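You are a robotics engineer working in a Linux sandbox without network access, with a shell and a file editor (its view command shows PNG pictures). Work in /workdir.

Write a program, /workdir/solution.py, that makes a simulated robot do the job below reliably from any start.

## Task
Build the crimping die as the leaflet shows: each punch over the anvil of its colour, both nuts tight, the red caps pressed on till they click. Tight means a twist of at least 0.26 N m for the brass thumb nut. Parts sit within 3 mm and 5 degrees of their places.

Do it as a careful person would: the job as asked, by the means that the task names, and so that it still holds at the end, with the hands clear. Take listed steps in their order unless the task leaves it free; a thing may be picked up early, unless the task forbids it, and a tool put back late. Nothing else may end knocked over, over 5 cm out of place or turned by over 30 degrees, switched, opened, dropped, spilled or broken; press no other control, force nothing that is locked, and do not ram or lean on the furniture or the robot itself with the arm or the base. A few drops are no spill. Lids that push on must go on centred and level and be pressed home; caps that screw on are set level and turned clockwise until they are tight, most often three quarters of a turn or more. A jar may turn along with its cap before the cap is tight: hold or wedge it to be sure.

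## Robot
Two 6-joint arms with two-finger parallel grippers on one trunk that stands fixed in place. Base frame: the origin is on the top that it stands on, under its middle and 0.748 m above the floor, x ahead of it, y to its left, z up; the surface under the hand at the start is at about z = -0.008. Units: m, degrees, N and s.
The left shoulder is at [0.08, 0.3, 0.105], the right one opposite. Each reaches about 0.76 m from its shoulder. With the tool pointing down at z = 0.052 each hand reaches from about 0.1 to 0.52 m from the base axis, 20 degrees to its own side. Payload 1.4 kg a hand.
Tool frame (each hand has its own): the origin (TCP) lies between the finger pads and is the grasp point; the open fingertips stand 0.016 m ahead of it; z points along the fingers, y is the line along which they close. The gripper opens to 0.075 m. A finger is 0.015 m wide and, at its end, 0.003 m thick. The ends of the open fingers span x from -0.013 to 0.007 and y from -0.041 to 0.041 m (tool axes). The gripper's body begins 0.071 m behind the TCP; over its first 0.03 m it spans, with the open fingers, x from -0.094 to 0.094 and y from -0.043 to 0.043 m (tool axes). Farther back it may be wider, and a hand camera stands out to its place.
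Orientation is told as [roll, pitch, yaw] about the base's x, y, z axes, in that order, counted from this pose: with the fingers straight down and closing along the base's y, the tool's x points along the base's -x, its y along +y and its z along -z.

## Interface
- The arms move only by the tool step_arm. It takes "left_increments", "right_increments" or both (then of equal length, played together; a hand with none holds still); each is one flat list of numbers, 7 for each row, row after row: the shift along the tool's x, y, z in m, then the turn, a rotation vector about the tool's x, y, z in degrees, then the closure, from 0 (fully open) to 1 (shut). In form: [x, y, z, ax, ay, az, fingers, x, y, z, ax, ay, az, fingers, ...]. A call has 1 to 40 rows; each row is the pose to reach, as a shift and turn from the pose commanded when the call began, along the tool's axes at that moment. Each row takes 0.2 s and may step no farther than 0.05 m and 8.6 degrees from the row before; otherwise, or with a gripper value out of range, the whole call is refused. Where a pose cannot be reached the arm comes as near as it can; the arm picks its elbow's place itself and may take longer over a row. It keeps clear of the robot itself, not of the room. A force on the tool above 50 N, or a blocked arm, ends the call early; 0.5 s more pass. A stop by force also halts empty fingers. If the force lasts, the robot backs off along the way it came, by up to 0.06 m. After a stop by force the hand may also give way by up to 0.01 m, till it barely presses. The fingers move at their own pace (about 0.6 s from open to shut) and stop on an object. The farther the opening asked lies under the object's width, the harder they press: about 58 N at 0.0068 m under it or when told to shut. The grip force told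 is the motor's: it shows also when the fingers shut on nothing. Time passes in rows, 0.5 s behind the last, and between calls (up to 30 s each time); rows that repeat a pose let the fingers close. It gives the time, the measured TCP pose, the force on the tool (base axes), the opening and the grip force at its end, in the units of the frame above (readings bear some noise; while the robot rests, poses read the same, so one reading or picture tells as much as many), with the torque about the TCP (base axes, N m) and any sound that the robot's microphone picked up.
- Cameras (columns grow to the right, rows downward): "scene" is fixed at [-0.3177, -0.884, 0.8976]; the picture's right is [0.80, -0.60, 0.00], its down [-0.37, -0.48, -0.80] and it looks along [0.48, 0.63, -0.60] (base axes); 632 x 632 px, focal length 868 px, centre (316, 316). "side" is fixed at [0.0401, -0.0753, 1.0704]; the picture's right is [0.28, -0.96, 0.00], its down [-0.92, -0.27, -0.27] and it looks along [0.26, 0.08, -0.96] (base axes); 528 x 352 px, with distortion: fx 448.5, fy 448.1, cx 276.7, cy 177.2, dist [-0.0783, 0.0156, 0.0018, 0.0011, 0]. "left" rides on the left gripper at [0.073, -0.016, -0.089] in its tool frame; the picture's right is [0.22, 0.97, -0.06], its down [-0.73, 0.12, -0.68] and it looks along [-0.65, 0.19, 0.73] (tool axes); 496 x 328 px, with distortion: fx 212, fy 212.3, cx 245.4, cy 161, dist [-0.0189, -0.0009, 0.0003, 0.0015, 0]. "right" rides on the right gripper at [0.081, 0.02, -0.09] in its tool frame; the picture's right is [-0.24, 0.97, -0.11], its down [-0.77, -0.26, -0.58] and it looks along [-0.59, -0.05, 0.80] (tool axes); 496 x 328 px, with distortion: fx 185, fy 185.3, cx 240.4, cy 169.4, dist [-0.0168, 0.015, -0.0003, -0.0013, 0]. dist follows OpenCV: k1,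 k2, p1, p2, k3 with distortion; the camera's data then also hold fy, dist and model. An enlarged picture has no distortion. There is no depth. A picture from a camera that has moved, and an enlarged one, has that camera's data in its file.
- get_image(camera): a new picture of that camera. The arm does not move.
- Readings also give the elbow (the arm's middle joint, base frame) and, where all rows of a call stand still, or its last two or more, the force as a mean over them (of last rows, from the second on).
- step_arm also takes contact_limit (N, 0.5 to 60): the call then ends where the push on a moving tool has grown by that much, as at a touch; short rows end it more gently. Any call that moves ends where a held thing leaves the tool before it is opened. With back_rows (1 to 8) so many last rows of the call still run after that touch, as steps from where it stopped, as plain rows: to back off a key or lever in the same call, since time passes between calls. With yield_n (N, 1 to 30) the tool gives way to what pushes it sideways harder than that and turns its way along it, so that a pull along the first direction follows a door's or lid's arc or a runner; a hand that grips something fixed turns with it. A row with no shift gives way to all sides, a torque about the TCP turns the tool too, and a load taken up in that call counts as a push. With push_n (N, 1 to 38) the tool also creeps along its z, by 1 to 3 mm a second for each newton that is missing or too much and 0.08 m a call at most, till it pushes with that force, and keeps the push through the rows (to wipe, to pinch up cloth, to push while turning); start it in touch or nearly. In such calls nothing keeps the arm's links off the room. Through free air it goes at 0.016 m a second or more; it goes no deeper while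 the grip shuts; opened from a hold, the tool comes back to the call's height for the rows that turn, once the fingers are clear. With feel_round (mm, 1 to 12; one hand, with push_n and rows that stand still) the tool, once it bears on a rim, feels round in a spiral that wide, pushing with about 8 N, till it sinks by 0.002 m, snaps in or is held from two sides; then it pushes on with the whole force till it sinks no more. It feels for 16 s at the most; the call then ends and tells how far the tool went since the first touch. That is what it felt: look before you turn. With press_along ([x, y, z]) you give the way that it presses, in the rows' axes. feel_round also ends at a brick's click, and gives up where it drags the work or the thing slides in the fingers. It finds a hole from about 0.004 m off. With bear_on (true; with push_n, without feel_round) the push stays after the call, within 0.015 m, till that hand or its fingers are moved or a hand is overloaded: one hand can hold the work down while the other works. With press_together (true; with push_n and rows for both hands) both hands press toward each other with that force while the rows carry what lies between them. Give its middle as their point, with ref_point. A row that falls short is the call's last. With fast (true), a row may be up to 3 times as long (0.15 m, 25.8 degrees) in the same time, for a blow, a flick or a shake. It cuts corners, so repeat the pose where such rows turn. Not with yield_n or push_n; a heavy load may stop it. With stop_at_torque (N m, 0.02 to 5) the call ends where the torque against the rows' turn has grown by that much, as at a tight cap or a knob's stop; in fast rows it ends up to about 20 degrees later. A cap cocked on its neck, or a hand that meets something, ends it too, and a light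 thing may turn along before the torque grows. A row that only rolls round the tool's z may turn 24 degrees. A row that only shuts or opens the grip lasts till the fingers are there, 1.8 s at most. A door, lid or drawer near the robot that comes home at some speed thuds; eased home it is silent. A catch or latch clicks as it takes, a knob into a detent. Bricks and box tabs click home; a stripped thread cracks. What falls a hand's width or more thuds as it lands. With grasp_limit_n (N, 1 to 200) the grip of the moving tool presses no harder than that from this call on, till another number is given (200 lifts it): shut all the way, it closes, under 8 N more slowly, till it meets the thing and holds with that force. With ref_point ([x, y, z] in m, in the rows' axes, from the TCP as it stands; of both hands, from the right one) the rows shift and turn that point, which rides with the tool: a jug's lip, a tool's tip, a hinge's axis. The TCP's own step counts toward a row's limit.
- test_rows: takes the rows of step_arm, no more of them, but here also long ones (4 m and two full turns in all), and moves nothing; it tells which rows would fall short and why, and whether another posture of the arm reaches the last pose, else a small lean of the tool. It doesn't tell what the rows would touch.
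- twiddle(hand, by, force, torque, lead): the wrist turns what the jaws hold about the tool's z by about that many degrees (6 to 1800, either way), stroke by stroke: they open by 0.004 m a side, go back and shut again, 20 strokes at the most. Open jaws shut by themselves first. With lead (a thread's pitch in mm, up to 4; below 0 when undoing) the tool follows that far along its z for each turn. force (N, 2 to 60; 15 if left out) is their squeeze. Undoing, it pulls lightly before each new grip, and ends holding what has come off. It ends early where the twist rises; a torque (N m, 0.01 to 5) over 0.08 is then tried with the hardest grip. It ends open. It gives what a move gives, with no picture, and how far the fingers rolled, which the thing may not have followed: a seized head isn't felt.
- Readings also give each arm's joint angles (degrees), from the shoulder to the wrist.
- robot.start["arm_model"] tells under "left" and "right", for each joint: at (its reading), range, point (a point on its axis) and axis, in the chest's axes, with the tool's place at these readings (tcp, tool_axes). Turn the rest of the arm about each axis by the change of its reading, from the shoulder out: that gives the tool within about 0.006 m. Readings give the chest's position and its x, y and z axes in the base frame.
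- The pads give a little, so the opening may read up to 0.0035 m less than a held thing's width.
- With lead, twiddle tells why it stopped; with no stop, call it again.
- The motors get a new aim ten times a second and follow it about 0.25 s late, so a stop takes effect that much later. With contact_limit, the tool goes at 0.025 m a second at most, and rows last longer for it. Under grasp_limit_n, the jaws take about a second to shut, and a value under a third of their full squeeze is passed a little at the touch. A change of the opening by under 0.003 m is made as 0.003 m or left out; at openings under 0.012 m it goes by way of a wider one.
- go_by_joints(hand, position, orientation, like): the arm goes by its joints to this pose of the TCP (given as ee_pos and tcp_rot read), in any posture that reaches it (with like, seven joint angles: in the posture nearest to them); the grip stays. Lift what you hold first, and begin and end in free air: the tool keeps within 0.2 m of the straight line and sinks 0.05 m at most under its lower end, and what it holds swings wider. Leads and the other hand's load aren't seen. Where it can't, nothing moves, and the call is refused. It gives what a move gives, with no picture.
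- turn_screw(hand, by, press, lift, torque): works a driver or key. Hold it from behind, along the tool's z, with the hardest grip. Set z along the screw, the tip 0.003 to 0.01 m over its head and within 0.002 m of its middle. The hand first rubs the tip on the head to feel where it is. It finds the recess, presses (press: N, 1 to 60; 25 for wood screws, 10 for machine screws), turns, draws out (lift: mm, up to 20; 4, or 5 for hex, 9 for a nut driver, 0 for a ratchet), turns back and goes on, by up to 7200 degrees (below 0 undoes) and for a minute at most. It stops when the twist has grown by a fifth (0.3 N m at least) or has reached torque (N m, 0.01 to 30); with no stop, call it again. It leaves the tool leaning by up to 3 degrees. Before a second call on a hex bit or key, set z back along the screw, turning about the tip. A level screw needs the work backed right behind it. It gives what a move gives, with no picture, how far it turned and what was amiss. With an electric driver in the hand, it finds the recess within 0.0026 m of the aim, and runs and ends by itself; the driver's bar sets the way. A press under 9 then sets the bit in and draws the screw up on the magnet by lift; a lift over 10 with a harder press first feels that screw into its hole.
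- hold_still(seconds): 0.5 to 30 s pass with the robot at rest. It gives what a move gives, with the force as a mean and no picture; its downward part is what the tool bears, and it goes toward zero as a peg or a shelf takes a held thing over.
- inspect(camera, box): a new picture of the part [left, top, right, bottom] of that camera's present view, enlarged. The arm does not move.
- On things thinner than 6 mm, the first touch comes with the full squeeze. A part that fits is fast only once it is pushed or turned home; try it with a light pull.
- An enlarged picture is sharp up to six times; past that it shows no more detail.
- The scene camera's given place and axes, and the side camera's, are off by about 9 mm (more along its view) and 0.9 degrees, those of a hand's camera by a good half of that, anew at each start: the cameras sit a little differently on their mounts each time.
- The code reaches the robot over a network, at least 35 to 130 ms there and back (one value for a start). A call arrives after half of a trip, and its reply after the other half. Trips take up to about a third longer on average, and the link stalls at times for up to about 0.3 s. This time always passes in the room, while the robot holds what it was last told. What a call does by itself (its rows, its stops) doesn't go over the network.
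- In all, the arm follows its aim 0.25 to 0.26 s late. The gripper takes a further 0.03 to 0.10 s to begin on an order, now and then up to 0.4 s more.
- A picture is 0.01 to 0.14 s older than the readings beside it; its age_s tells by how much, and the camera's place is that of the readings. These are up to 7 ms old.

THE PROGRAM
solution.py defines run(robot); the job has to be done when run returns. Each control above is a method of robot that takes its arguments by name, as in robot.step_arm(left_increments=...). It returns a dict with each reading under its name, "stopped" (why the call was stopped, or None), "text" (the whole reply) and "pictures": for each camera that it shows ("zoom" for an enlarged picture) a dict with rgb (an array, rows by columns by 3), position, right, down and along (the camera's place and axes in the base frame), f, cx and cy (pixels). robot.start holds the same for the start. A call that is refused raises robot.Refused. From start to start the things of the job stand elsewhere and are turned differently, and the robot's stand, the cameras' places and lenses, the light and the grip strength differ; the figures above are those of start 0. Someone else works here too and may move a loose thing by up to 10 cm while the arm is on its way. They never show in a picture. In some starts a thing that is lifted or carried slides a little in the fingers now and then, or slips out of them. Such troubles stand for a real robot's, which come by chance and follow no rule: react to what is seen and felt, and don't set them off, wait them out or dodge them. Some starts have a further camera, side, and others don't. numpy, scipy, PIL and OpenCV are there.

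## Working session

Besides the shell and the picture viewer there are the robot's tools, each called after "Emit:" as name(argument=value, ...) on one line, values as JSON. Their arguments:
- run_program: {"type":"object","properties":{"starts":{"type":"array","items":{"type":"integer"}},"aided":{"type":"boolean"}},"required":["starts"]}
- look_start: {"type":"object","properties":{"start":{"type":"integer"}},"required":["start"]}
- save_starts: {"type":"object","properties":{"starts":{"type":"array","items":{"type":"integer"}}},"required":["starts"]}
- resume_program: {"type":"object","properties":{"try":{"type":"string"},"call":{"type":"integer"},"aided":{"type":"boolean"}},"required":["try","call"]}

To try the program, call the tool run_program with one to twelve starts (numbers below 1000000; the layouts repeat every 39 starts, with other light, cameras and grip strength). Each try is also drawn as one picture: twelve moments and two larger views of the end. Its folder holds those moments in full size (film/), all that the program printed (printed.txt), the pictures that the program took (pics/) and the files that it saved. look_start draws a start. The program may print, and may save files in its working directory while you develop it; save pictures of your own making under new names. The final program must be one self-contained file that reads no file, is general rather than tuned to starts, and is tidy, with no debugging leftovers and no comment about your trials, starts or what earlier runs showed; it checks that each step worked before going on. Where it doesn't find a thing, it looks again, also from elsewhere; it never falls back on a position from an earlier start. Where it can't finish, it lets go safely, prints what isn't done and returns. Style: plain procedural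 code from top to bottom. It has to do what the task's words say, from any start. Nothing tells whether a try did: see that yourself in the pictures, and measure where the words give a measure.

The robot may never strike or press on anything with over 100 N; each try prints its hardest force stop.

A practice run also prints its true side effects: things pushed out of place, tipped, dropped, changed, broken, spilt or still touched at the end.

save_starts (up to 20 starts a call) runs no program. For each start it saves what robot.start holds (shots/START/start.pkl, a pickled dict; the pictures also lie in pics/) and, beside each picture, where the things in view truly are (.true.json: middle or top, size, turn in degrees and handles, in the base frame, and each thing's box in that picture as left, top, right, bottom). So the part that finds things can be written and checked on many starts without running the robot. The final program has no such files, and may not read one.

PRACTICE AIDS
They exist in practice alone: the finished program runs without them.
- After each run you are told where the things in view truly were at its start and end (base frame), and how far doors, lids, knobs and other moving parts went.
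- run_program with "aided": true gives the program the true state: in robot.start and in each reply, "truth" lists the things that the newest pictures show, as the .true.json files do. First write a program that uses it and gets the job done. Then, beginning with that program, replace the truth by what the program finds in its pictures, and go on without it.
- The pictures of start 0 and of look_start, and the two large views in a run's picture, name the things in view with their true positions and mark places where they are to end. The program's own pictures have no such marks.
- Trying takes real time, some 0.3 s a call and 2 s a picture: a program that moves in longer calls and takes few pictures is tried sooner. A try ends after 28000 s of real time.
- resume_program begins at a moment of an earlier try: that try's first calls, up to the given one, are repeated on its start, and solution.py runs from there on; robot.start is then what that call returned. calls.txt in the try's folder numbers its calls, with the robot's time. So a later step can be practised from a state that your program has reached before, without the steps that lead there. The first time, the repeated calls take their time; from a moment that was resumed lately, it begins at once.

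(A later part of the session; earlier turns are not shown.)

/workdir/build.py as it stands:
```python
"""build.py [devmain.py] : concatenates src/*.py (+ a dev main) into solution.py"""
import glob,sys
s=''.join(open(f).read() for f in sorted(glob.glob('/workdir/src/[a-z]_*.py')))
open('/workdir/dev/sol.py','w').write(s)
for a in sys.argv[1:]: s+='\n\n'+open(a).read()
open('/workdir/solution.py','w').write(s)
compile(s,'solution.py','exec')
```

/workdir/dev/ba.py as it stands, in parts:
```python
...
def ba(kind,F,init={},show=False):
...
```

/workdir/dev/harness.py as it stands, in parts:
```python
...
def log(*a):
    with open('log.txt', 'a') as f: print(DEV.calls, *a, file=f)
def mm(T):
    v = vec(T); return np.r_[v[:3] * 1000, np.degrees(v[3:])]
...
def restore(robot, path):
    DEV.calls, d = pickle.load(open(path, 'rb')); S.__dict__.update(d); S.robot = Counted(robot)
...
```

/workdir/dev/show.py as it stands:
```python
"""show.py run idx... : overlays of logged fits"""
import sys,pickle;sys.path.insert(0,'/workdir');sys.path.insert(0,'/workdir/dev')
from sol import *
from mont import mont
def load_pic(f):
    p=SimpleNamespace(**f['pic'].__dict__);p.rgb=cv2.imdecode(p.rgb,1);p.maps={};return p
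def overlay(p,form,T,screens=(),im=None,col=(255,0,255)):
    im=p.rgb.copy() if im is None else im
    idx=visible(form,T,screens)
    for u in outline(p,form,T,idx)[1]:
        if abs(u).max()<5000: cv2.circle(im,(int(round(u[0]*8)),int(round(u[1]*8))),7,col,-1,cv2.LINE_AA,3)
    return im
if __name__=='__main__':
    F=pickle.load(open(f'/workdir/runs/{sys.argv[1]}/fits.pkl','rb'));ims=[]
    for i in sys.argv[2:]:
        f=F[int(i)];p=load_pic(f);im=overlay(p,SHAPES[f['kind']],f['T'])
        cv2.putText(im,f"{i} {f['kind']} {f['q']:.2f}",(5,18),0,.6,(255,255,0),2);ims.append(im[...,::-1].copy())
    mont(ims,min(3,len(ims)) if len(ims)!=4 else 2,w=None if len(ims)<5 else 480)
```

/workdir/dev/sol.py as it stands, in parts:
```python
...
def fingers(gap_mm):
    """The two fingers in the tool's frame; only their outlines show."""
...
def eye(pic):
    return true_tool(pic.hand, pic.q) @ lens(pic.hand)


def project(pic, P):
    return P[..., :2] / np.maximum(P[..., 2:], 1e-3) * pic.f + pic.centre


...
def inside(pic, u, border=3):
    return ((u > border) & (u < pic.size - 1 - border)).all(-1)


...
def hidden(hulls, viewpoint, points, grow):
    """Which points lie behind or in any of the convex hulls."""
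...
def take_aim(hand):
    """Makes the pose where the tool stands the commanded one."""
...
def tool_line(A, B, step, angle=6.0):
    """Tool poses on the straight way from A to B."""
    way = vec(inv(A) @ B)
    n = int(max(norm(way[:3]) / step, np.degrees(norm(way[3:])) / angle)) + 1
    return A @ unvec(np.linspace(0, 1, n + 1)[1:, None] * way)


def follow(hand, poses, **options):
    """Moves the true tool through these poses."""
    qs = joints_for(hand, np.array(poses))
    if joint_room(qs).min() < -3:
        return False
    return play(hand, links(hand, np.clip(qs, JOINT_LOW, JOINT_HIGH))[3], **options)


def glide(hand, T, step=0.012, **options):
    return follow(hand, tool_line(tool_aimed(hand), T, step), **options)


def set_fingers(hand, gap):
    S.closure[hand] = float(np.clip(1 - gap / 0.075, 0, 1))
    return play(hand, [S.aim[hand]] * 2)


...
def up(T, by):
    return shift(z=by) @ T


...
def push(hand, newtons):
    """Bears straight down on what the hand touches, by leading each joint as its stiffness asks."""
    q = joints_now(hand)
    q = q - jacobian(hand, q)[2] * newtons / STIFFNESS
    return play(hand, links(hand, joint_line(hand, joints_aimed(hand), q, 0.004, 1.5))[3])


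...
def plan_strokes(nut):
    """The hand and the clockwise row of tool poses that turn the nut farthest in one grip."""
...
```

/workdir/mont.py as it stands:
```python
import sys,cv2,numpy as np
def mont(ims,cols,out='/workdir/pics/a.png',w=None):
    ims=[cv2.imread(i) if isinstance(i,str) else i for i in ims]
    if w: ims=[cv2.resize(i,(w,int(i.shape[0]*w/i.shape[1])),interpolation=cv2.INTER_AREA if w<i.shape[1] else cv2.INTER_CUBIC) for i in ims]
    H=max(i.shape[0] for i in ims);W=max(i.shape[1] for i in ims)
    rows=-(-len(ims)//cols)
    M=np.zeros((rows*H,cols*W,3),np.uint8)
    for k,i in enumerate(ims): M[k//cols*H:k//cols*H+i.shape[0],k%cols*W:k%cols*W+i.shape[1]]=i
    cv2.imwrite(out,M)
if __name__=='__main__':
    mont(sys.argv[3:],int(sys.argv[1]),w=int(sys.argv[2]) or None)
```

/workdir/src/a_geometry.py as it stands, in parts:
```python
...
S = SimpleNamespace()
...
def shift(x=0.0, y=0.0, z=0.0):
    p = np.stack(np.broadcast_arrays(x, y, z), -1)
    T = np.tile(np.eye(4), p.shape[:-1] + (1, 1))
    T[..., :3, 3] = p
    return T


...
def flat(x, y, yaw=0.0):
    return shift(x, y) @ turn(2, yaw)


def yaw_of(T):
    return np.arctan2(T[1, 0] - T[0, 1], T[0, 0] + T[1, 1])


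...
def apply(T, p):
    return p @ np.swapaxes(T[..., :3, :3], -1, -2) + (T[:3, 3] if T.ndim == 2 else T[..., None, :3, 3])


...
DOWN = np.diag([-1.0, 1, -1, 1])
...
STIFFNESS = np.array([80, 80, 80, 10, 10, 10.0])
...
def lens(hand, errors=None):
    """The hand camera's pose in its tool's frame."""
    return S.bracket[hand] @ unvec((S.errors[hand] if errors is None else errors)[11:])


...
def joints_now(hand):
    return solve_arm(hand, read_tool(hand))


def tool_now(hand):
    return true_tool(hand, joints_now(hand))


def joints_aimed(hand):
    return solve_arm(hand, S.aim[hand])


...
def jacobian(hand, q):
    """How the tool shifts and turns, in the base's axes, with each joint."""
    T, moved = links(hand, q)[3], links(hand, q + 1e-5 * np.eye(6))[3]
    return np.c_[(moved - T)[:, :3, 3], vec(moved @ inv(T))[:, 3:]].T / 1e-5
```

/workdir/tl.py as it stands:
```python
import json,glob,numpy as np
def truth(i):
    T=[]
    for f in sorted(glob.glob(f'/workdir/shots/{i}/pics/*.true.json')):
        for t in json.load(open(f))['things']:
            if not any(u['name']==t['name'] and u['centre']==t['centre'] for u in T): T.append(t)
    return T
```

Emit:
run_program(starts=[5,6,7,8], aided=true)

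```text
start 5: the program ran to its end; ended at 384 s after 415 calls; force stops 0; side effects: the hand isn't clear of die plate; picture: runs/028_start5/film.png
truly, at the start (base frame, m): die shoe middle [0.238, 0.134, 0.046], turned 157.0 degrees; black anvil middle [0.387, 0.019, 0.012], turned -56.0 degrees; black punch middle [0.081, 0.04, 0.016], turned 129.0 degrees; gold anvil middle [0.234, 0.285, 0.012], turned 50.0 degrees; gold punch middle [0.42, -0.153, 0.016], turned -24.0 degrees; stop collar middle [0.453, 0.053, 0.004], turned 29.0 degrees; green die spring middle [0.144, 0.273, 0.013], turned -161.0 degrees; stop collar middle [0.194, -0.251, 0.004], turned 0.0 degrees; green die spring middle [0.229, 0.228, 0.013], turned 64.0 degrees; blue punch plate middle [0.396, 0.332, 0.017], turned 92.0 degrees; clamp bridge middle [0.309, -0.071, 0.01], turned 141.0 degrees; brass thumb nut middle [0.25, -0.162, 0.004], turned 41.0 degrees; red pillar cap middle [0.249, 0.358, 0.002], turned -64.0 degrees; brass thumb nut middle [0.33, 0.588, 0.004], turned 84.0 degrees; red pillar cap middle [0.341, 0.201, 0.002], turned -131.0 degrees; leaflet middle [0.605, 0.18, 0.124], turned -84.0 degrees
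truly, at the end (base frame, m): die shoe middle [0.238, 0.134, 0.046], turned 157.0 degrees; black anvil middle [0.251, 0.128, 0.024], turned -23.0 degrees; black punch middle [0.081, 0.04, 0.016], turned 129.0 degrees; gold anvil middle [0.225, 0.139, 0.024], turned -24.0 degrees; gold punch middle [0.42, -0.153, 0.016], turned -24.0 degrees; white terminal guide middle [0.252, 0.165, 0.025], turned 157.0 degrees; stop collar middle [0.302, 0.106, 0.025], turned -159.0 degrees; green die spring middle [0.197, 0.267, 0.013], turned 111.0 degrees; stop collar middle [0.175, 0.162, 0.025], turned 95.0 degrees; green die spring middle [0.302, 0.107, 0.051], turned -40.0 degrees; blue punch plate middle [0.493, 0.292, 0.017], turned 94.0 degrees; clamp bridge middle [0.309, -0.071, 0.01], turned 141.0 degrees; red pillar cap middle [0.249, 0.358, 0.002], turned -64.0 degrees; brass thumb nut middle [0.33, 0.588, 0.004], turned 84.0 degrees; red pillar cap middle [0.341, 0.201, 0.002], turned -131.0 degrees; leaflet middle [0.615, 0.178, 0.124], turned -86.0 degrees
 0.4 -0.5 -0.1 -1.0 0.4 -0.3 -0.6(moved)(moved) take failed plate

start 6: the program ran to its end; ended at 733 s after 612 calls; force stops 0; side effects: die nut1 is still touched; picture: runs/028_start6/film.png
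truly, at the start (base frame, m): die shoe middle [0.326, 0.163, 0.039], turned -90.0 degrees; black anvil middle [0.232, 0.135, 0.006], turned -56.0 degrees; black punch middle [0.235, 0.247, 0.01], turned -13.0 degrees; gold anvil middle [0.336, 0.375, 0.006], turned -160.0 degrees; gold punch middle [0.241, -0.103, 0.01], turned -141.0 degrees; white terminal guide middle [0.182, 0.579, -0.001], turned -36.0 degrees; stop collar middle [0.403, 0.609, -0.001], turned 159.0 degrees; green die spring middle [0.323, 0.495, 0.007], turned -119.0 degrees; stop collar middle [0.378, 0.285, -0.001], turned 7.0 degrees; green die spring middle [0.134, 0.412, 0.007], turned -74.0 degrees; blue punch plate middle [0.423, 0.494, 0.011], turned -94.0 degrees; clamp bridge middle [0.124, -0.075, 0.004], turned -106.0 degrees; brass thumb nut middle [0.171, 0.126, -0.001], turned 146.0 degrees; red pillar cap middle [0.18, -0.181, -0.003], turned 154.0 degrees; brass thumb nut middle [0.3, -0.121, -0.001], turned -13.0 degrees; red pillar cap middle [0.345, -0.23, -0.003], turned -5.0 degrees
truly, at the end (base frame, m): die shoe middle [0.326, 0.163, 0.039], turned -90.0 degrees; black anvil middle [0.325, 0.176, 0.018], turned -90.0 degrees; black punch middle [0.326, 0.177, 0.067], turned -90.0 degrees; gold anvil middle [0.326, 0.15, 0.018], turned 90.0 degrees; gold punch middle [0.326, 0.15, 0.067], turned -89.0 degrees; white terminal guide middle [0.293, 0.162, 0.018], turned 90.0 degrees; stop collar middle [0.326, 0.096, 0.018], turned 63.0 degrees; green die spring middle [0.326, 0.23, 0.044], turned -165.0 degrees; stop collar middle [0.325, 0.229, 0.018], turned 3.0 degrees; green die spring middle [0.326, 0.097, 0.044], turned -104.0 degrees; blue punch plate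 middle [0.326, 0.163, 0.081], turned 90.0 degrees; clamp bridge middle [0.326, 0.164, 0.09], turned -90.0 degrees; brass thumb nut middle [0.326, 0.198, 0.102], turned 9.0 degrees; red pillar cap middle [0.18, -0.181, -0.003], turned 154.0 degrees; brass thumb nut middle [0.326, 0.128, 0.108], turned 89.0 degrees; red pillar cap middle [0.345, -0.23, -0.003], turned -5.0 degrees
 -0.2 -0.7 -0.0 -0.1 -0.5 1.1 -0.9 0.3 -1.8 -1.2 -1.1 5.1 insert failed nut stopped in row 19 (left hand): the torque grew by the amount asked; the commanded pose is now the measured one

start 7: the program ran to its end; ended at 246 s after 290 calls; force stops 0; side effects: none; picture: runs/028_start7/film.png
truly, at the start (base frame, m): die shoe middle [0.307, 0.175, 0.041], turned 82.0 degrees; black anvil middle [0.11, 0.065, 0.008], turned 161.0 degrees; black punch middle [0.325, 0.006, 0.013], turned 39.0 degrees; gold anvil middle [0.287, 0.429, 0.008], turned -2.0 degrees; gold punch middle [0.301, -0.071, 0.013], turned -70.0 degrees; white terminal guide middle [0.223, 0.417, 0.002], turned -151.0 degrees; stop collar middle [0.189, 0.121, 0.002], turned 137.0 degrees; green die spring middle [0.203, 0.617, 0.009], turned -148.0 degrees; stop collar middle [0.485, 0.483, 0.002], turned 128.0 degrees; green die spring middle [0.417, 0.342, 0.009], turned -53.0 degrees; blue punch plate middle [0.436, 0.234, 0.013], turned -96.0 degrees; clamp bridge middle [0.117, -0.168, 0.007], turned 174.0 degrees; brass thumb nut middle [0.239, -0.013, 0.002], turned 19.0 degrees; red pillar cap middle [0.416, -0.113, 0.0], turned 153.0 degrees; red pillar cap middle [0.144, 0.514, 0.0], turned -90.0 degrees; leaflet middle [0.588, 0.072, 0.117], turned -84.0 degrees
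truly, at the end (base frame, m): die shoe middle [0.274, 0.113, 0.041], turned 81.0 degrees; black anvil middle [0.11, 0.065, 0.008], turned 161.0 degrees; black punch middle [0.325, 0.006, 0.013], turned 39.0 degrees; gold anvil middle [0.287, 0.429, 0.008], turned -2.0 degrees; gold punch middle [0.301, -0.071, 0.013], turned -70.0 degrees; white terminal guide middle [0.223, 0.417, 0.002], turned -151.0 degrees; stop collar middle [0.189, 0.121, 0.002], turned 137.0 degrees; green die spring middle [0.203, 0.617, 0.009], turned -148.0 degrees; stop collar middle [0.485, 0.483, 0.002], turned 128.0 degrees; green die spring middle [0.417, 0.342, 0.009], turned -53.0 degrees; blue punch plate middle [0.436, 0.234, 0.013], turned -96.0 degrees; clamp bridge middle [0.117, -0.168, 0.007], turned 174.0 degrees; brass thumb nut middle [0.239, -0.013, 0.002], turned 19.0 degrees; red pillar cap middle [0.416, -0.113, 0.0], turned 153.0 degrees; brass thumb nut middle [0.201, -0.245, 0.002], turned -47.0 degrees; red pillar cap middle [0.144, 0.514, 0.0], turned -90.0 degrees
(moved)(moved) take failed black anvil

start 8: the program ran to its end; ended at 811 s after 630 calls; force stops 0; side effects: die nut1 is still touched; picture: runs/028_start8/film.png
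truly, at the start (base frame, m): die shoe middle [0.334, -0.002, 0.041], turned 2.0 degrees; black anvil middle [0.436, 0.441, 0.007], turned -19.0 degrees; black punch middle [0.197, 0.001, 0.011], turned 83.0 degrees; gold anvil middle [0.391, -0.106, 0.007], turned -106.0 degrees; gold punch middle [0.323, -0.108, 0.011], turned 58.0 degrees; white terminal guide middle [0.206, 0.115, 0.0], turned 77.0 degrees; stop collar middle [0.225, -0.094, 0.0], turned 155.0 degrees; green die spring middle [0.181, 0.236, 0.008], turned -172.0 degrees; stop collar middle [0.284, -0.179, 0.0], turned 91.0 degrees; green die spring middle [0.411, 0.078, 0.008], turned 73.0 degrees; blue punch plate middle [0.463, 0.109, 0.012], turned -87.0 degrees; clamp bridge middle [0.352, 0.383, 0.005], turned 58.0 degrees; brass thumb nut middle [0.443, -0.091, 0.0], turned 42.0 degrees; red pillar cap middle [0.265, 0.29, -0.002], turned -111.0 degrees; brass thumb nut middle [0.235, -0.186, 0.0], turned 121.0 degrees; red pillar cap middle [0.332, 0.2, -0.002], turned 0.0 degrees
truly, at the end (base frame, m): die shoe middle [0.334, -0.002, 0.041], turned 2.0 degrees; black anvil middle [0.321, -0.002, 0.019], turned -178.0 degrees; black punch middle [0.321, -0.002, 0.069], turned 2.0 degrees; gold anvil middle [0.348, -0.001, 0.019], turned -178.0 degrees; gold punch middle [0.349, -0.001, 0.069], turned 2.0 degrees; white terminal guide middle [0.335, -0.037, 0.02], turned 2.0 degrees; stop collar middle [0.402, 0.0, 0.02], turned -74.0 degrees; green die spring middle [0.266, -0.004, 0.046], turned 119.0 degrees; stop collar middle [0.266, -0.005, 0.02], turned 46.0 degrees; green die spring middle [0.402, 0.001, 0.046], turned 62.0 degrees; blue punch plate middle [0.335, -0.002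, 0.084], turned 2.0 degrees; clamp bridge middle [0.335, -0.001, 0.093], turned 2.0 degrees; brass thumb nut middle [0.299, -0.003, 0.106], turned 175.0 degrees; red pillar cap middle [0.265, 0.29, -0.002], turned -111.0 degrees; brass thumb nut middle [0.371, 0.0, 0.112], turned 3.0 degrees; red pillar cap middle [0.332, 0.2, -0.002], turned 0.0 degrees
 -0.7 -1.0 -0.3 -0.7 0.9 -0.3 -0.7 0.2 -0.8 -0.4 -0.8 5.3 insert failed nut stopped in row 3 (right hand): the torque grew by the amount asked; the commanded pose is now the measured one
```

```bash
cd /workdir; echo == 5; tail -22 runs/028_start5/log.txt | cut -c1-200; head -2 runs/028_start5/log.txt; echo == 6;  sed -n '/JOB nut/,$p' runs/028_start6/log.txt | cut -c1-160;  echo == 8;  sed -n '/JOB nut/,$p' runs/028_start8/log.txt | grep -v back | cut -c1-160 | head -62
```

```text
== 5
378   TEXT step_arm left hand out of reach, approached as far as the arm can: row 2 (row 2: the arm would meet the robot's body; short by 0.008 m and 0.0 degrees)
382   fit#37 spring held q 0.47 shown 0.81 [ 0.31  0.13 -1.02 -0.68  1.44 -0.16]
383 width 0.0256 54.1
384   TEXT step_arm left hand out of reach, approached as far as the arm can: row 8 (row 8: the arm would meet the robot's body; short by 0.005 m and 7.0 degrees)
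386   fit#38 spring held q 0.75 shown 0.81 [ 0.36  0.18  1.73 -0.08 -1.85 -0.03]
387   fit#39 shoe q 0.86 shown 0.49 [ 1.12  0.41  0.36  0.08 -0.11  0.02]
388   fit#40 shoe q 0.95 shown 0.11 [ 0.02 -0.02  0.21  0.01  0.03 -0.01]
388   failed follow
388    at [  18.73 -108.65   28.28] lag -48.1 [2.8, 0.8, 1.6]
388   failed follow
388   failed follow
389    at [  18.67 -107.67    8.6 ] lag -47.8 [2.0, -0.6, 1.6]
390    at [  20.13 -106.25   -0.62] lag -46.4 [-0.8, 0.2, 0.8]
391   failed follow
392   fit#41 spring q 0.08 shown 0.70 [ 0.51 -0.64 -1.05  0.53 -0.36 -0.04]
392    seat [ 0.51 -0.64 -1.05]
392 CHECKPOINT spring
392 JOB plate left 1.2973783699645483 0.04082864701834594 0.0
393   TEXT step_arm left hand out of reach, approached as far as the arm can: row 7 (row 7: the arm would meet the robot's body; short by 0.004 m and 7.0 degrees)
395   fit#42 plate q 0.55 shown 0.29 [-0.87  3.8   3.88  0.19 -0.59  2.22]
404 JOB plate left 1.2455920575620116 0.04082864701834594 0.0
406   fit#43 plate q 0.54 shown 0.59 [-6.95  5.6  -1.02  0.42 -0.12  0.87]
240 [{'name': 'leaflet', 'centre': [0.605, 0.18, 0.124], 'size': [0.407, 0.187, 0.257], 'yaw': -84.0, 'tilt': 0, 'foot_top_z': [-0.005, 0.252]}, {'name': 'wooden punch block', 'centre': [0.453, -0.061, 0.015], 'size': [0.085, 0.053, 0.039], 'yaw': -72.0, 'tilt': 0, 'foot_top_z': [-0.005, 0.034]}] 16
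240 CHECKPOINT surveyed
== 6
482 JOB nut left 1.921996080435191 0.023482267451568305 0.0
484   fit#69 nut q 0.68 shown 1.00 [ 0.48 -0.65  0.64 -0.    0.08 -0.89]
490   fit#70 nut held q 0.66 shown 0.70 [ 0.42  0.02 -0.11 -0.02 -0.43  0.  ]
491 width 0.0231 57.3
493   fit#71 nut held q 0.65 shown 0.70 [-0.01  0.02 -0.07 -0.05  0.39 -0.02]
494   fit#72 shoe q 0.83 shown 0.36 [-0.11 -0.23 -0.27 -0.03 -0.   -0.05]
494   fit#73 plate q 0.89 shown 0.49 [ 0.32  0.11 -0.14 -0.25  0.04  0.17]
495   fit#74 plate q 0.58 shown 0.07 [-0.11 -0.05 -0.28  0.16 -0.12 -0.  ]
496    at [ 0.39  1.05 11.21] lag -0.7 [1.1, -1.0, 0.4]
497    at [ 0.38  0.35 11.41] lag -0.9 [2.8, -0.9, 0.2]
498    at [0.52 0.35 5.29] lag 1.2 [1.3, -1.4, 2.6]
499    at [0.42 0.45 5.1 ] lag 3.0 [3.6, -1.8, 5.6]
502   fit#75 nut q 0.64 shown 1.00 [ 0.32 -0.48  1.68 -0.71 -0.5  -0.49]
502    seat [ 0.32 -0.48  5.68]
502 CHECKPOINT nut
505   fit#76 shoe q 0.93 shown 0.19 [ 0.04  0.42 -0.04 -0.03 -0.15  0.16]
505   fit#77 plate q 0.56 shown 0.19 [ 0.58 -0.24 -0.18  0.06 -0.02 -0.64]
506   fit#78 plate q 0.73 shown 0.05 [ 0.05  0.1  -0.03  0.   -0.02  0.02]
512    stroke True 33 0.06 0.0231 [ 0.37  0.82 20.78]
515    back -0.05
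518    stroke True 33 0.06 0.0232 [ 0.74 -1.34 19.15]
521    back -0.03
524    stroke True 33 0.04 0.0232 [ 1.05 -0.45 19.36]
527    back -0.04
530    stroke True 33 0.03 0.0232 [ 0.65 -0.65 19.47]
533    back -0.01
536    stroke True 33 0.06 0.0232 [-0.05 -0.68 20.24]
539    back 0.01
542    stroke True 33 0.09 0.0232 [ 0.45 -0.56 19.16]
545    back -0.03
548    stroke True 33 0.06 0.0232 [ 0.75 -0.37 19.95]
551    back -0.06
554    stroke True 33 0.06 0.0232 [ 0.25 -0.37 19.25]
557    back -0.05
560    stroke True 33 0.07 0.0231 [ 0.64 -1.08 19.52]
563    back -0.02
565   TEXT step_arm stopped in row 19 (left hand): the torque grew by the amount asked; the commanded pose is now the measured one
566   failed follow
566    stroke False 33 0.02 0.0231 [ 0.73  0.61 19.76]
567    open -0.01
569    idle -0.02
571    draw 0.18 99.91701174557804
572    draw 0.25 97.50698533908519
573    draw 0.31 95.53067181780166
574    draw 0.25 93.19766316030028
575    draw 0.35 90.68787422274008
576    draw 0.37 88.50480710493736
577    draw 0.51 86.27073767842455
580 CHECKPOINT tight
580 JOB nut left 2.29284951020672 0.023482267451568305 0.0
583   fit#79 nut q 0.72 shown 1.00 [-0.62  0.73  1.28 -0.11 -0.02  0.22]
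589   fit#80 nut held q 0.72 shown 0.68 [ 0.15  0.07 -0.43  0.07 -0.23  0.03]
590 width 0.0225 57.0
592   fit#81 nut held q 0.69 shown 0.68 [-0.16  0.03  0.1   0.03  0.29  0.04]
593   fit#82 shoe q 0.81 shown 0.27 [-0.5  -0.15  0.06 -0.01 -0.02  0.02]
593   fit#83 plate q 0.96 shown 0.34 [ 0.09  0.6  -0.31 -0.47 -0.08  0.12]
594   fit#84 plate q 0.74 shown 0.05 [-0.06 -0.11  0.04  0.1  -0.16 -0.07]
595    at [-0.26 -0.85 13.  ] lag -1.7 [0.7, -0.7, -0.5]
596    at [-0.07 -1.09 13.5 ] lag -0.3 [0.8, -0.4, -0.4]
597    at [ 0.59 -0.03  5.59] lag 1.1 [1.7, -2.0, 1.1]
598    at [1.75 0.58 5.71] lag 1.2 [3.2, -1.3, 3.7]
599    at [ 0.69 -0.54  5.58] lag 1.1 [-2.2, 0.4, 1.4]
600    at [0.41 0.69 5.5 ] lag 1.0 [1.3, -2.8, 2.8]
601    at [0.35 1.1  5.81] lag 1.3 [2.7, -2.3, 3.7]
602    at [-0.5  -0.21  5.7 ] lag 1.2 [1.3, -2.4, 2.2]
603    at [-0.13  0.27  6.29] lag 1.8 [4.6, -3.0, 3.7]
604    at [0.04 0.44 5.87] lag 1.4 [2.5, -2.2, 2.9]
605    at [ 1.26 -0.36  5.78] lag 1.3 [3.1, -1.9, 4.0]
606    at [-0.69  0.28  5.81] lag 1.3 [-1.7, -0.4, 0.5]
607    at [-0.56 -0.05  5.9 ] lag 1.4 [0.4, -1.1, 1.2]
608    at [0.33 0.53 5.7 ] lag 1.2 [3.5, -2.7, 4.6]
609    at [0.05 0.24 5.86] lag 1.4 [2.9, -3.0, 3.6]
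610    at [-0.12 -0.99  5.77] lag 1.3 [1.8, -2.3, 2.7]
611    at [0.   0.65 5.73] lag 1.2 [4.1, -3.2, 3.7]
612    at [-0.72 -0.25  5.68] lag 1.2 [2.6, -1.6, 2.1]
== 8
487 JOB nut right 1.9955253847948535 0.024011061774481823 0.0
490   fit#69 nut q 0.72 shown 1.00 [-2.78  0.97 -0.59  0.09  0.05  0.18]
496   fit#70 nut held q 0.67 shown 0.70 [0.63 0.02 0.64 0.08 0.06 0.02]
497 width 0.0234 56.1
499   fit#71 nut held q 0.65 shown 0.70 [ 0.3   0.01 -0.29  0.03 -0.23 -0.03]
500   fit#72 shoe q 0.85 shown 0.39 [-0.52  0.08  0.27  0.09  0.02 -0.1 ]
500   fit#73 plate q 0.80 shown 0.54 [ 0.34  0.27 -0.14  0.1  -0.03 -0.01]
501   fit#74 plate q 0.58 shown 0.19 [-0.16 -0.05 -0.19 -0.08 -0.08 -0.03]
502    at [-1.8   2.07 10.14] lag -2.9 [2.3, 1.9, -0.1]
503    at [-1.18  1.59 11.2 ] lag -3.3 [2.0, 1.7, 1.2]
504    at [-0.4   0.26  5.47] lag -0.9 [2.8, 1.4, 1.7]
505    at [-0.36  0.25  5.28] lag 0.9 [3.2, 2.0, 3.6]
508   fit#75 nut q 0.63 shown 1.00 [-1.17 -0.11  1.12 -0.85  0.15  0.44]
508    seat [-1.17 -0.11  5.12]
508 CHECKPOINT nut
511   fit#76 shoe q 0.95 shown 0.28 [ 0.29  0.18  0.28  0.08 -0.24  0.  ]
511   fit#77 plate q 0.81 shown 0.41 [-0.44  0.17 -0.09 -0.37  0.07  0.4 ]
512   fit#78 plate q 0.49 shown 0.12 [-0.21  0.03  0.33 -0.24  0.11 -0.02]
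518    stroke True 32 0.06 0.0234 [ 1.5   0.04 21.35]
524    stroke True 32 0.08 0.0236 [ 1.63 -1.07 18.95]
530    stroke True 32 0.07 0.0238 [ 0.82  0.12 19.84]
536    stroke True 32 0.11 0.0236 [ 0.4   0.05 19.73]
542    stroke True 32 0.1 0.0232 [ 1.32 -0.75 19.87]
548    stroke True 32 0.07 0.0236 [ 1.25 -0.76 19.04]
554    stroke True 32 0.07 0.0238 [ 1.65 -0.58 19.99]
560    stroke True 32 0.06 0.0232 [ 0.29 -0.55 19.42]
566    stroke True 32 0.06 0.0232 [ 0.88 -0.37 19.57]
572    stroke True 32 0.11 0.0236 [ 0.6  -0.07 19.91]
577   TEXT step_arm stopped in row 3 (right hand): the torque grew by the amount asked; the commanded pose is now the measured one
578   failed follow
578    stroke False 32 -0.02 0.0236 [-0.05  0.46 19.48]
579    open 0.0
581    idle 0.06
583    draw 0.27 98.5218036517896
584    draw 0.33 96.03224703747672
585    draw 0.3 93.85637700294248
586    draw 0.31 91.84859848985508
587    draw 0.35 89.60978318922363
588    draw 0.33 87.08316746256152
589    draw 0.3 84.28483390793673
590    draw 0.23 81.08736236843642
591    draw 0.18 78.7073790491682
592    draw 0.09 75.87158279847459
593    draw 0.1 73.53616741435654
594    draw 0.19 71.67493728555877
595    draw 0.33 70.05743537716126
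596    draw 0.49 67.80726267165727
599 CHECKPOINT tight
599 JOB nut right 3.129495353086055 0.024011061774481823 0.0
601   fit#79 nut q 0.67 shown 1.00 [-1.48  3.07  0.68 -0.16  0.09 -0.41]
607   fit#80 nut held q 0.62 shown 0.70 [ 0.96 -0.08 -0.8   0.06 -0.59  0.01]
608 width 0.0236 55.8
610   fit#81 nut held q 0.70 shown 0.70 [ 0.24 -0.1  -0.21  0.03  0.02 -0.03]
611   fit#82 shoe q 0.88 shown 0.45 [-1.38  0.26 -0.67  0.03  0.06  0.09]
611   fit#83 plate q 0.96 shown 0.46 [ 1.12 -0.28 -0.36  0.05 -0.28 -0.96]
612   fit#84 plate q 0.74 shown 0.06 [ 0.01  0.06  0.01 -0.02 -0.04  0.02]
613    at [ 0.14  0.23 14.4 ] lag -3.4 [1.5, 1.3, 0.9]
614    at [-0.44 -0.05 12.51] lag -3.5 [2.1, 1.8, 0.2]
615    at [ 0.29 -0.05  6.69] lag -0.6 [3.0, 1.4, 3.0]
616    at [0.32 0.61 6.68] lag -0.6 [2.4, 1.3, 0.4]
617    at [ 1.05 -0.68  6.71] lag -0.5 [5.6, 4.1, 2.4]
618    at [0.28 0.48 6.69] lag -0.6 [4.5, 3.3, 3.0]
```

```bash
cd /workdir; cat > dev/pecks.py <<'E'
import sys,re,glob
for d in sorted(sum((glob.glob(f'/workdir/runs/{a}*') for a in sys.argv[1:]),[])):
    L=open(d+'/log.txt').read().split(' JOB ')[1:]
    print(d.split('/')[-1],' '.join('%s:%d'%(l.split()[0][:4],l.count('   at ')) for l in L))
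E
python3 dev/pecks.py 028; grep -h TEXT runs/028*/log.txt | cut -d' ' -f2- | sort | uniq -c | cut -c1-250; ls runs/028_start5/film
```

```text
028_start5 blac:3 gold:4 guid:5 coll:7 coll:8 spri:6 spri:3 plat:0 plat:0
028_start6 blac:4 gold:4 guid:4 coll:7 coll:7 spri:7 spri:6 plat:5 blac:6 gold:8 brid:5 nut:4 nut:18
028_start7 blac:0 blac:0
028_start8 blac:4 gold:7 guid:5 coll:7 coll:8 spri:6 spri:6 plat:5 blac:5 gold:5 brid:5 nut:4 nut:18
      1   TEXT step_arm left hand out of reach, approached as far as the arm can: row 2 (row 2: the arm would meet the robot's body; short by 0.007 m and 1.0 degrees)
      1   TEXT step_arm left hand out of reach, approached as far as the arm can: row 2 (row 2: the arm would meet the robot's body; short by 0.008 m and 0.0 degrees)
      1   TEXT step_arm left hand out of reach, approached as far as the arm can: row 7 (row 7: the arm would meet the robot's body; short by 0.004 m and 7.0 degrees)
      1   TEXT step_arm left hand out of reach, approached as far as the arm can: row 8 (row 8: the arm would meet the robot's body; short by 0.005 m and 7.0 degrees)
      1   TEXT step_arm stopped in row 19 (left hand): the torque grew by the amount asked; the commanded pose is now the measured one
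      1   TEXT step_arm stopped in row 3 (right hand): the torque grew by the amount asked; the commanded pose is now the measured one
00_0s.png
01_20s.png
02_40s.png
03_68s.png
04_95s.png
05_122s.png
06_148s.png
07_188s.png
08_236s.png
09_294s.png
10_346s.png
11_384s.png
```

```bash
cd /workdir; sed -n '576,584p' runs/028_start8/calls.txt | cut -c1-200; cat > dev/m_nut.py <<'E'
def run(robot):
    restore(robot,'/workdir/runs/028_start8/ck_508.pkl')
    job=S.steps[11];nut=job.thing
    hand,stroke=plan_strokes(nut);S.reading=robot.start;S.closure[hand]=1;take_aim(hand)
    def rep(a):
        q=joints_now(hand);W=np.linalg.solve(jacobian(hand,q).T,STIFFNESS*(q-joints_aimed(hand)))
        tr=S.robot.get_image(camera=hand)['truth']
        n=[x for x in tr if 'nut' in x['name'] and x['centre'][2]>.05][0];sh=[x for x in tr if 'shoe' in x['name'] or 'bridge' in x['name']]
        log(a,mm(inv(nut.pose)@tool_now(hand))[:3].round(1),'yaw %.0f'%np.degrees(yaw_of(tool_now(hand)@DOWN)),n['yaw'],n['tilt'],[x['yaw'] for x in sh],S.reading[hand+'_ft_force'],S.reading[hand+'_ft_torque'],np.degrees(q-joints_aimed(hand)).round(1),S.reading[hand+'_width'])
    stroke=up(stroke,0.001+0.002);rep('start')
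    set_fingers(hand,0.035);glide(hand,stroke[0]);glide(hand,stroke[1]);rep('open');set_fingers(hand,0);rep('shut')
    for pose in np.vstack([tool_line(a, b, 1, 2.6) for a, b in zip(stroke[1:12], stroke[2:13])]):
        follow(hand,[pose]);rep('draw')
    push(hand,0);rep('relax');set_fingers(hand,0.035);rep('open')
E
python3 build.py dev/harness.py dev/m_nut.py
```

```text
576 740.9 s step_arm
577 742.4 s step_arm
578 743.2 s go_by_joints
579 744.4 s step_arm
580 746.1 s step_arm
581 747.1 s step_arm
582 748.3 s step_arm
583 749.2 s step_arm
584 750.0 s step_arm
```

Emit:
resume_program(try="028_start8", call=578, aided=true)

```text
start 8: the program ran to its end; ended at 784 s after 78 calls; force stops 0; side effects: the hand isn't clear of die bridge; picture: runs/029_start8/film.png
truly, at the start (base frame, m): die shoe middle [0.334, -0.002, 0.041], turned 2.0 degrees; black anvil middle [0.436, 0.441, 0.007], turned -19.0 degrees; black punch middle [0.197, 0.001, 0.011], turned 83.0 degrees; gold anvil middle [0.391, -0.106, 0.007], turned -106.0 degrees; gold punch middle [0.323, -0.108, 0.011], turned 58.0 degrees; white terminal guide middle [0.206, 0.115, 0.0], turned 77.0 degrees; stop collar middle [0.225, -0.094, 0.0], turned 155.0 degrees; green die spring middle [0.181, 0.236, 0.008], turned -172.0 degrees; stop collar middle [0.284, -0.179, 0.0], turned 91.0 degrees; green die spring middle [0.411, 0.078, 0.008], turned 73.0 degrees; blue punch plate middle [0.463, 0.109, 0.012], turned -87.0 degrees; clamp bridge middle [0.352, 0.383, 0.005], turned 58.0 degrees; brass thumb nut middle [0.443, -0.091, 0.0], turned 42.0 degrees; red pillar cap middle [0.265, 0.29, -0.002], turned -111.0 degrees; brass thumb nut middle [0.235, -0.186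, 0.0], turned 121.0 degrees; red pillar cap middle [0.332, 0.2, -0.002], turned 0.0 degrees
truly, at the end (base frame, m): die shoe middle [0.334, -0.002, 0.041], turned 2.0 degrees; black anvil middle [0.321, -0.002, 0.019], turned -178.0 degrees; black punch middle [0.32, -0.002, 0.069], turned 1.0 degrees; gold anvil middle [0.348, -0.001, 0.019], turned -178.0 degrees; gold punch middle [0.349, -0.001, 0.069], turned 2.0 degrees; white terminal guide middle [0.335, -0.037, 0.02], turned 2.0 degrees; stop collar middle [0.402, 0.0, 0.02], turned -74.0 degrees; green die spring middle [0.266, -0.004, 0.046], turned 119.0 degrees; stop collar middle [0.266, -0.004, 0.02], turned 46.0 degrees; green die spring middle [0.403, 0.0, 0.046], turned 62.0 degrees; blue punch plate middle [0.334, -0.002, 0.084], turned 1.0 degrees; clamp bridge middle [0.334, -0.001, 0.093], turned 2.0 degrees; brass thumb nut middle [0.298, -0.003, 0.106], turned 164.0 degrees; red pillar cap middle [0.265, 0.29, -0.002], turned -111.0 degrees; brass thumb nut middle [0.235, -0.186, 0.0], turned 121.0 degrees; red pillar cap middle [0.332, 0.2, -0.002], turned 0.0 degrees
```

```bash
cd /workdir; cat runs/029*/log.txt | cut -c1-200
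```

```text
510 start [-0.8  1.3 19.7] yaw 151 -173.0 0 [2.0, 2.0] [0.1, 0.2, -0.1] [0.04, 0.01, -0.02] [-0.  0. -0.  0.  0.  0.] 0.0236
514 open [-0.7 -0.3 23. ] yaw 159 -173.0 0 [2.0, 3.0] [-1.1, -2.5, -0.1] [0.03, -0.01, 0.0] [ 0.  -0.   0.   0.1  0.1 -0. ] 0.0348
516 shut [-0.2  0.1 23.5] yaw 159 -173.0 0 [2.0, 2.0] [-1.8, -0.7, 0.1] [-0.02, -0.03, -0.03] [-0.  -0.1 -0.   0.   0.1  0.1] 0.0236
518 draw [-0.3  1.  23.4] yaw 157 -174.0 0 [2.0, 2.0] [-2.7, -3.0, 0.7] [0.05, -0.08, 0.21] [ 0.   0.1 -0.3  0.3  0.2  1.1] 0.0236
520 draw [-0.6  1.3 23.6] yaw 155 -176.0 0 [2.0, 2.0] [0.8, -1.7, -0.4] [-0.08, 0.1, 0.21] [ 0.2 -0.1 -0.   0.1  0.   1.5] 0.0236
522 draw [-0.6  1.4 23.4] yaw 153 -178.0 0 [2.0, 2.0] [-0.7, -0.5, 0.1] [0.08, -0.02, 0.3] [ 0.1  0.1 -0.2  0.3  0.2  1.7] 0.0238
524 draw [ 0.   0.8 23.3] yaw 151 180.0 0 [2.0, 2.0] [-3.6, -5.9, -0.2] [0.1, -0.17, 0.35] [-0.   0.  -0.1  0.3  0.1  2. ] 0.0238
526 draw [ 0.6  0.6 23.6] yaw 148 178.0 0 [2.0, 2.0] [3.1, 4.6, 2.6] [0.02, 0.08, 0.33] [-0.  -0.1  0.   0.2 -0.   2.1] 0.0238
528 draw [ 0.2  0.8 23.4] yaw 146 178.0 0 [2.0, 2.0] [-0.3, -1.7, -0.1] [-0.1, 0.04, 0.34] [ 0.1 -0.2  0.2  0.  -0.1  2.2] 0.0238
530 draw [ 0.3  0.3 23.3] yaw 143 178.0 0 [2.0, 2.0] [-3.6, -6.3, -0.7] [0.02, -0.07, 0.3] [-0.  -0.3  0.4 -0.2  0.1  1.8] 0.0236
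532 draw [ 0.5  0.4 23.6] yaw 140 178.0 0 [2.0, 2.0] [1.5, 2.4, 0.5] [-0.07, 0.11, 0.3] [ 0.  -0.2  0.2 -0.1 -0.1  1.6] 0.0236
534 draw [-0.   0.8 23.4] yaw 137 178.0 0 [2.0, 2.0] [-0.9, -2.0, 0.0] [0.02, 0.01, 0.15] [ 0.1 -0.1  0.   0.  -0.   1.2] 0.0234
536 draw [-0.2  0.9 23.7] yaw 135 178.0 0 [2.0, 2.0] [0.2, 0.4, 0.3] [-0.04, 0.05, 0.15] [ 0.2 -0.2  0.1 -0.  -0.   1.3] 0.0232
538 draw [-0.4  1.  23.6] yaw 133 178.0 0 [2.0, 2.0] [-1.5, -1.7, -0.1] [0.02, 0.09, 0.19] [ 0.2 -0.2  0.2 -0.  -0.   1.6] 0.0232
540 draw [-0.6  1.7 23.9] yaw 131 177.0 0 [2.0, 2.0] [3.8, 4.8, 2.9] [-0.1, 0.1, 0.35] [ 0.3 -0.1 -0.   0.1 -0.1  2. ] 0.0232
542 draw [-0.4  1.7 23.7] yaw 129 176.0 0 [2.0, 2.0] [3.6, 4.9, 3.0] [-0.07, -0.02, 0.39] [ 0.3 -0.2  0.1  0.1  0.   2.5] 0.0232
544 draw [-0.4  1.5 23.5] yaw 127 174.0 0 [2.0, 2.0] [0.0, -1.4, -0.4] [-0.09, 0.15, 0.35] [ 0.3 -0.4  0.5 -0.1  0.   3.1] 0.0232
546 draw [-0.3  1.5 23.3] yaw 124 172.0 0 [2.0, 2.0] [-0.7, -2.4, -1.0] [-0.02, 0.06, 0.42] [ 0.3 -0.3  0.3 -0.   0.1  3. ] 0.0232
548 draw [-0.4  2.  23.6] yaw 122 171.0 0 [2.0, 2.0] [4.6, 5.4, 2.9] [-0.04, 0.12, 0.51] [ 0.4 -0.2  0.1  0.1  0.   3.1] 0.0232
550 draw [-0.4  1.8 23.4] yaw 120 170.0 0 [2.0, 2.0] [0.1, -2.8, -0.3] [-0.03, 0.14, 0.5] [ 0.4 -0.3  0.3  0.   0.   3.6] 0.0232
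552 draw [-0.3  2.  23.2] yaw 118 168.0 0 [2.0, 2.0] [-0.6, -2.5, 0.2] [0.04, 0.13, 0.51] [ 0.5 -0.2  0.2  0.1 -0.1  3.6] 0.0232
554 draw [-0.2  1.9 23.3] yaw 115 166.0 0 [2.0, 1.0] [-1.6, -1.7, 1.0] [0.04, 0.06, 0.54] [ 0.4 -0.2  0.2  0.1  0.1  3.8] 0.0234
556 draw [ 0.   2.1 23.5] yaw 113 166.0 0 [2.0, 1.0] [-0.1, -2.3, -0.3] [-0.03, 0.12, 0.51] [ 0.4 -0.2  0.2 -0.   0.1  3.6] 0.0236
558 draw [-0.1  2.4 23.3] yaw 110 165.0 0 [2.0, 1.0] [-1.3, -2.8, -0.1] [-0.01, 0.12, 0.45] [ 0.5  0.1 -0.2  0.2 -0.   3.2] 0.0236
560 draw [ 0.1  2.5 23.4] yaw 107 165.0 0 [2.0, 1.0] [0.7, 0.4, 0.2] [0.03, 0.11, 0.37] [ 0.4  0.  -0.2  0.1 -0.1  2.6] 0.0236
562 draw [ 0.   2.1 23.4] yaw 104 165.0 0 [2.0, 1.0] [-1.2, -1.5, 0.6] [-0.03, 0.18, 0.33] [ 0.4 -0.2  0.1 -0.2 -0.1  2.3] 0.0238
564 draw [ 0.   1.9 23.4] yaw 101 165.0 0 [2.0, 1.0] [-1.6, -3.4, -0.1] [-0.01, 0.13, 0.28] [ 0.4 -0.4  0.5 -0.5 -0.1  2. ] 0.0236
566 draw [ 0.4  1.4 23.3] yaw 98 165.0 0 [2.0, 1.0] [-2.8, -2.4, 0.0] [-0.04, 0.07, 0.27] [ 0.2 -0.2  0.2 -0.3 -0.   1.5] 0.0236
568 draw [ 0.4  0.5 23.2] yaw 95 165.0 0 [2.0, 1.0] [-1.4, -1.8, 0.2] [-0.02, 0.01, 0.11] [ 0.1 -0.2  0.3 -0.3 -0.   1.2] 0.0236
570 draw [ 0.4  0.5 23.1] yaw 92 165.0 0 [2.0, 1.0] [-2.2, -3.4, 0.1] [0.02, 0.0, 0.12] [ 0.1 -0.2  0.3 -0.3 -0.   1. ] 0.0232
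572 draw [ 0.5  0.5 23.1] yaw 90 165.0 0 [2.0, 1.0] [-1.9, -2.4, -0.1] [0.02, 0.03, 0.18] [ 0.2 -0.2  0.3 -0.3 -0.   1.6] 0.0232
574 draw [ 0.6  0.5 23.1] yaw 89 165.0 0 [2.0, 1.0] [-1.3, -2.3, -0.4] [-0.01, 0.09, 0.26] [ 0.2 -0.5  0.7 -0.6 -0.1  2.2] 0.0232
576 draw [ 0.8  1.2 23.6] yaw 87 165.0 0 [2.0, 1.0] [3.9, 3.4, 2.9] [0.01, 0.1, 0.58] [ 0.3 -0.3  0.3 -0.3 -0.1  2.9] 0.0232
578 draw [ 0.7  1.  23.3] yaw 85 165.0 0 [2.0, 1.0] [0.2, 0.1, 0.8] [-0.05, 0.1, 0.51] [ 0.4 -0.5  0.6 -0.5  0.   3.4] 0.0232
580 draw [ 0.8  1.3 23.5] yaw 83 164.0 0 [2.0, 1.0] [3.3, 6.0, 4.0] [-0.05, -0.12, 0.6] [ 0.4 -0.1 -0.  -0.  -0.   3.6] 0.0234
582 draw [ 0.6  0.6 23.2] yaw 80 164.0 0 [2.0, 1.0] [-3.2, -4.3, -0.2] [-0.03, 0.04, 0.51] [ 0.4 -0.3  0.4 -0.3  0.   3.5] 0.0236
584 relax [ 0.7  1.  23.4] yaw 80 164.0 0 [2.0, 2.0] [2.4, 2.1, 2.0] [-0.06, 0.09, -0.01] [ 0.1 -0.   0.  -0.1 -0.   0.2] 0.0236
586 open [-0.3 -0.4 21.5] yaw 80 164.0 0 [2.0, 2.0] [-3.1, -4.4, -1.2] [0.03, 0.0, 0.02] [ 0.  -0.1  0.6 -0.2 -0.  -0. ] 0.0346
```

```bash
cd /workdir
cat > dev/sw.py <<'E'
import sys;sys.path[:0]=['/workdir/dev']
from offl import *
import tl
def kind_of(name): return [k for k in ('block','leaflet','plate', 'shoe', 'black anvil', 'gold anvil', 'black punch', 'gold punch', 'guide', 'collar', 'spring', 'bridge', 'nut', 'cap') if k in name][0]
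SW={int(p.split('start')[1].split('/')[0]):p for p in sorted(glob.glob('/workdir/runs/0[0-9][0-9]_start*/data.pkl')) if int(p.split('/')[3][:3])>=8}
def load(i):
    d=pickle.load(open(SW[i],'rb'));S.__dict__.update(d['S']);tr=d.get('truth') or tl.truth(i)
    T=[SimpleNamespace(kind=kind_of(t['name']),pose=flat(*t['centre'][:2],np.radians(t['yaw'])),t=t) for t in tr]
    off=shift(*(flat(*S.marks[0])-[t for t in T if t.kind=='shoe'][0].pose)[:3,3])
    for t in T: t.pose=off@t.pose
    return d['pics'],T
E
cat > /tmp/a.py <<'E'
import sys;sys.path[:0]=['/workdir/dev']
from sw import *
ims=[];K=['black anvil','gold anvil','black punch','gold punch','collar','spring','nut','guide','bridge','block']
for i in SW:
    if i==7: continue
    pics,T=load(i);print(i,[(t.t['size'],t.t['centre'],t.t['yaw'],t.t['tilt']) for t in T if t.kind in('block','leaflet')],round(S.scale,3))
    for k in K:
        v=[]
        for t in [t for t in T if t.kind==k][:1]:
          for p in pics:
            P=apply(inv(eye(p))@t.pose,np.array([0,0,.015]));u=project(p,P)
            if inside(p,u,30) and not hidden(fingers(75).hulls,lens(p.hand)[:3,3],apply(lens(p.hand),P[None]),.006)[0]:
                r=int((.028 if k not in('guide','bridge','block') else .06)*p.f/P[2]);v.append((norm(P),cv2.resize(cv2.getRectSubPix(p.rgb,(2*r,2*r),tuple(u.tolist())),(96,96),interpolation=cv2.INTER_CUBIC)[...,::-1]))
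        v=[a[1] for a in sorted(v,key=lambda a:a[0])];ims+=(v[:1]+v[2:3]+v[1:2]+[np.zeros((96,96,3),np.uint8)]*2)[:2]
mont(ims,20)
E
python3 /tmp/a.py
```

```text
0 [] 1.024
11 [] 0.948
17 [] 0.986
9 [] 1.003
1 [] 0.95
2 [] 0.95
3 [] 0.929
4 [] 1.031
5 [([0.407, 0.187, 0.257], [0.605, 0.18, 0.124], -84.0, 0), ([0.085, 0.053, 0.039], [0.453, -0.061, 0.015], -72.0, 0)] 1.021
6 [] 0.978
8 [] 1.0
```

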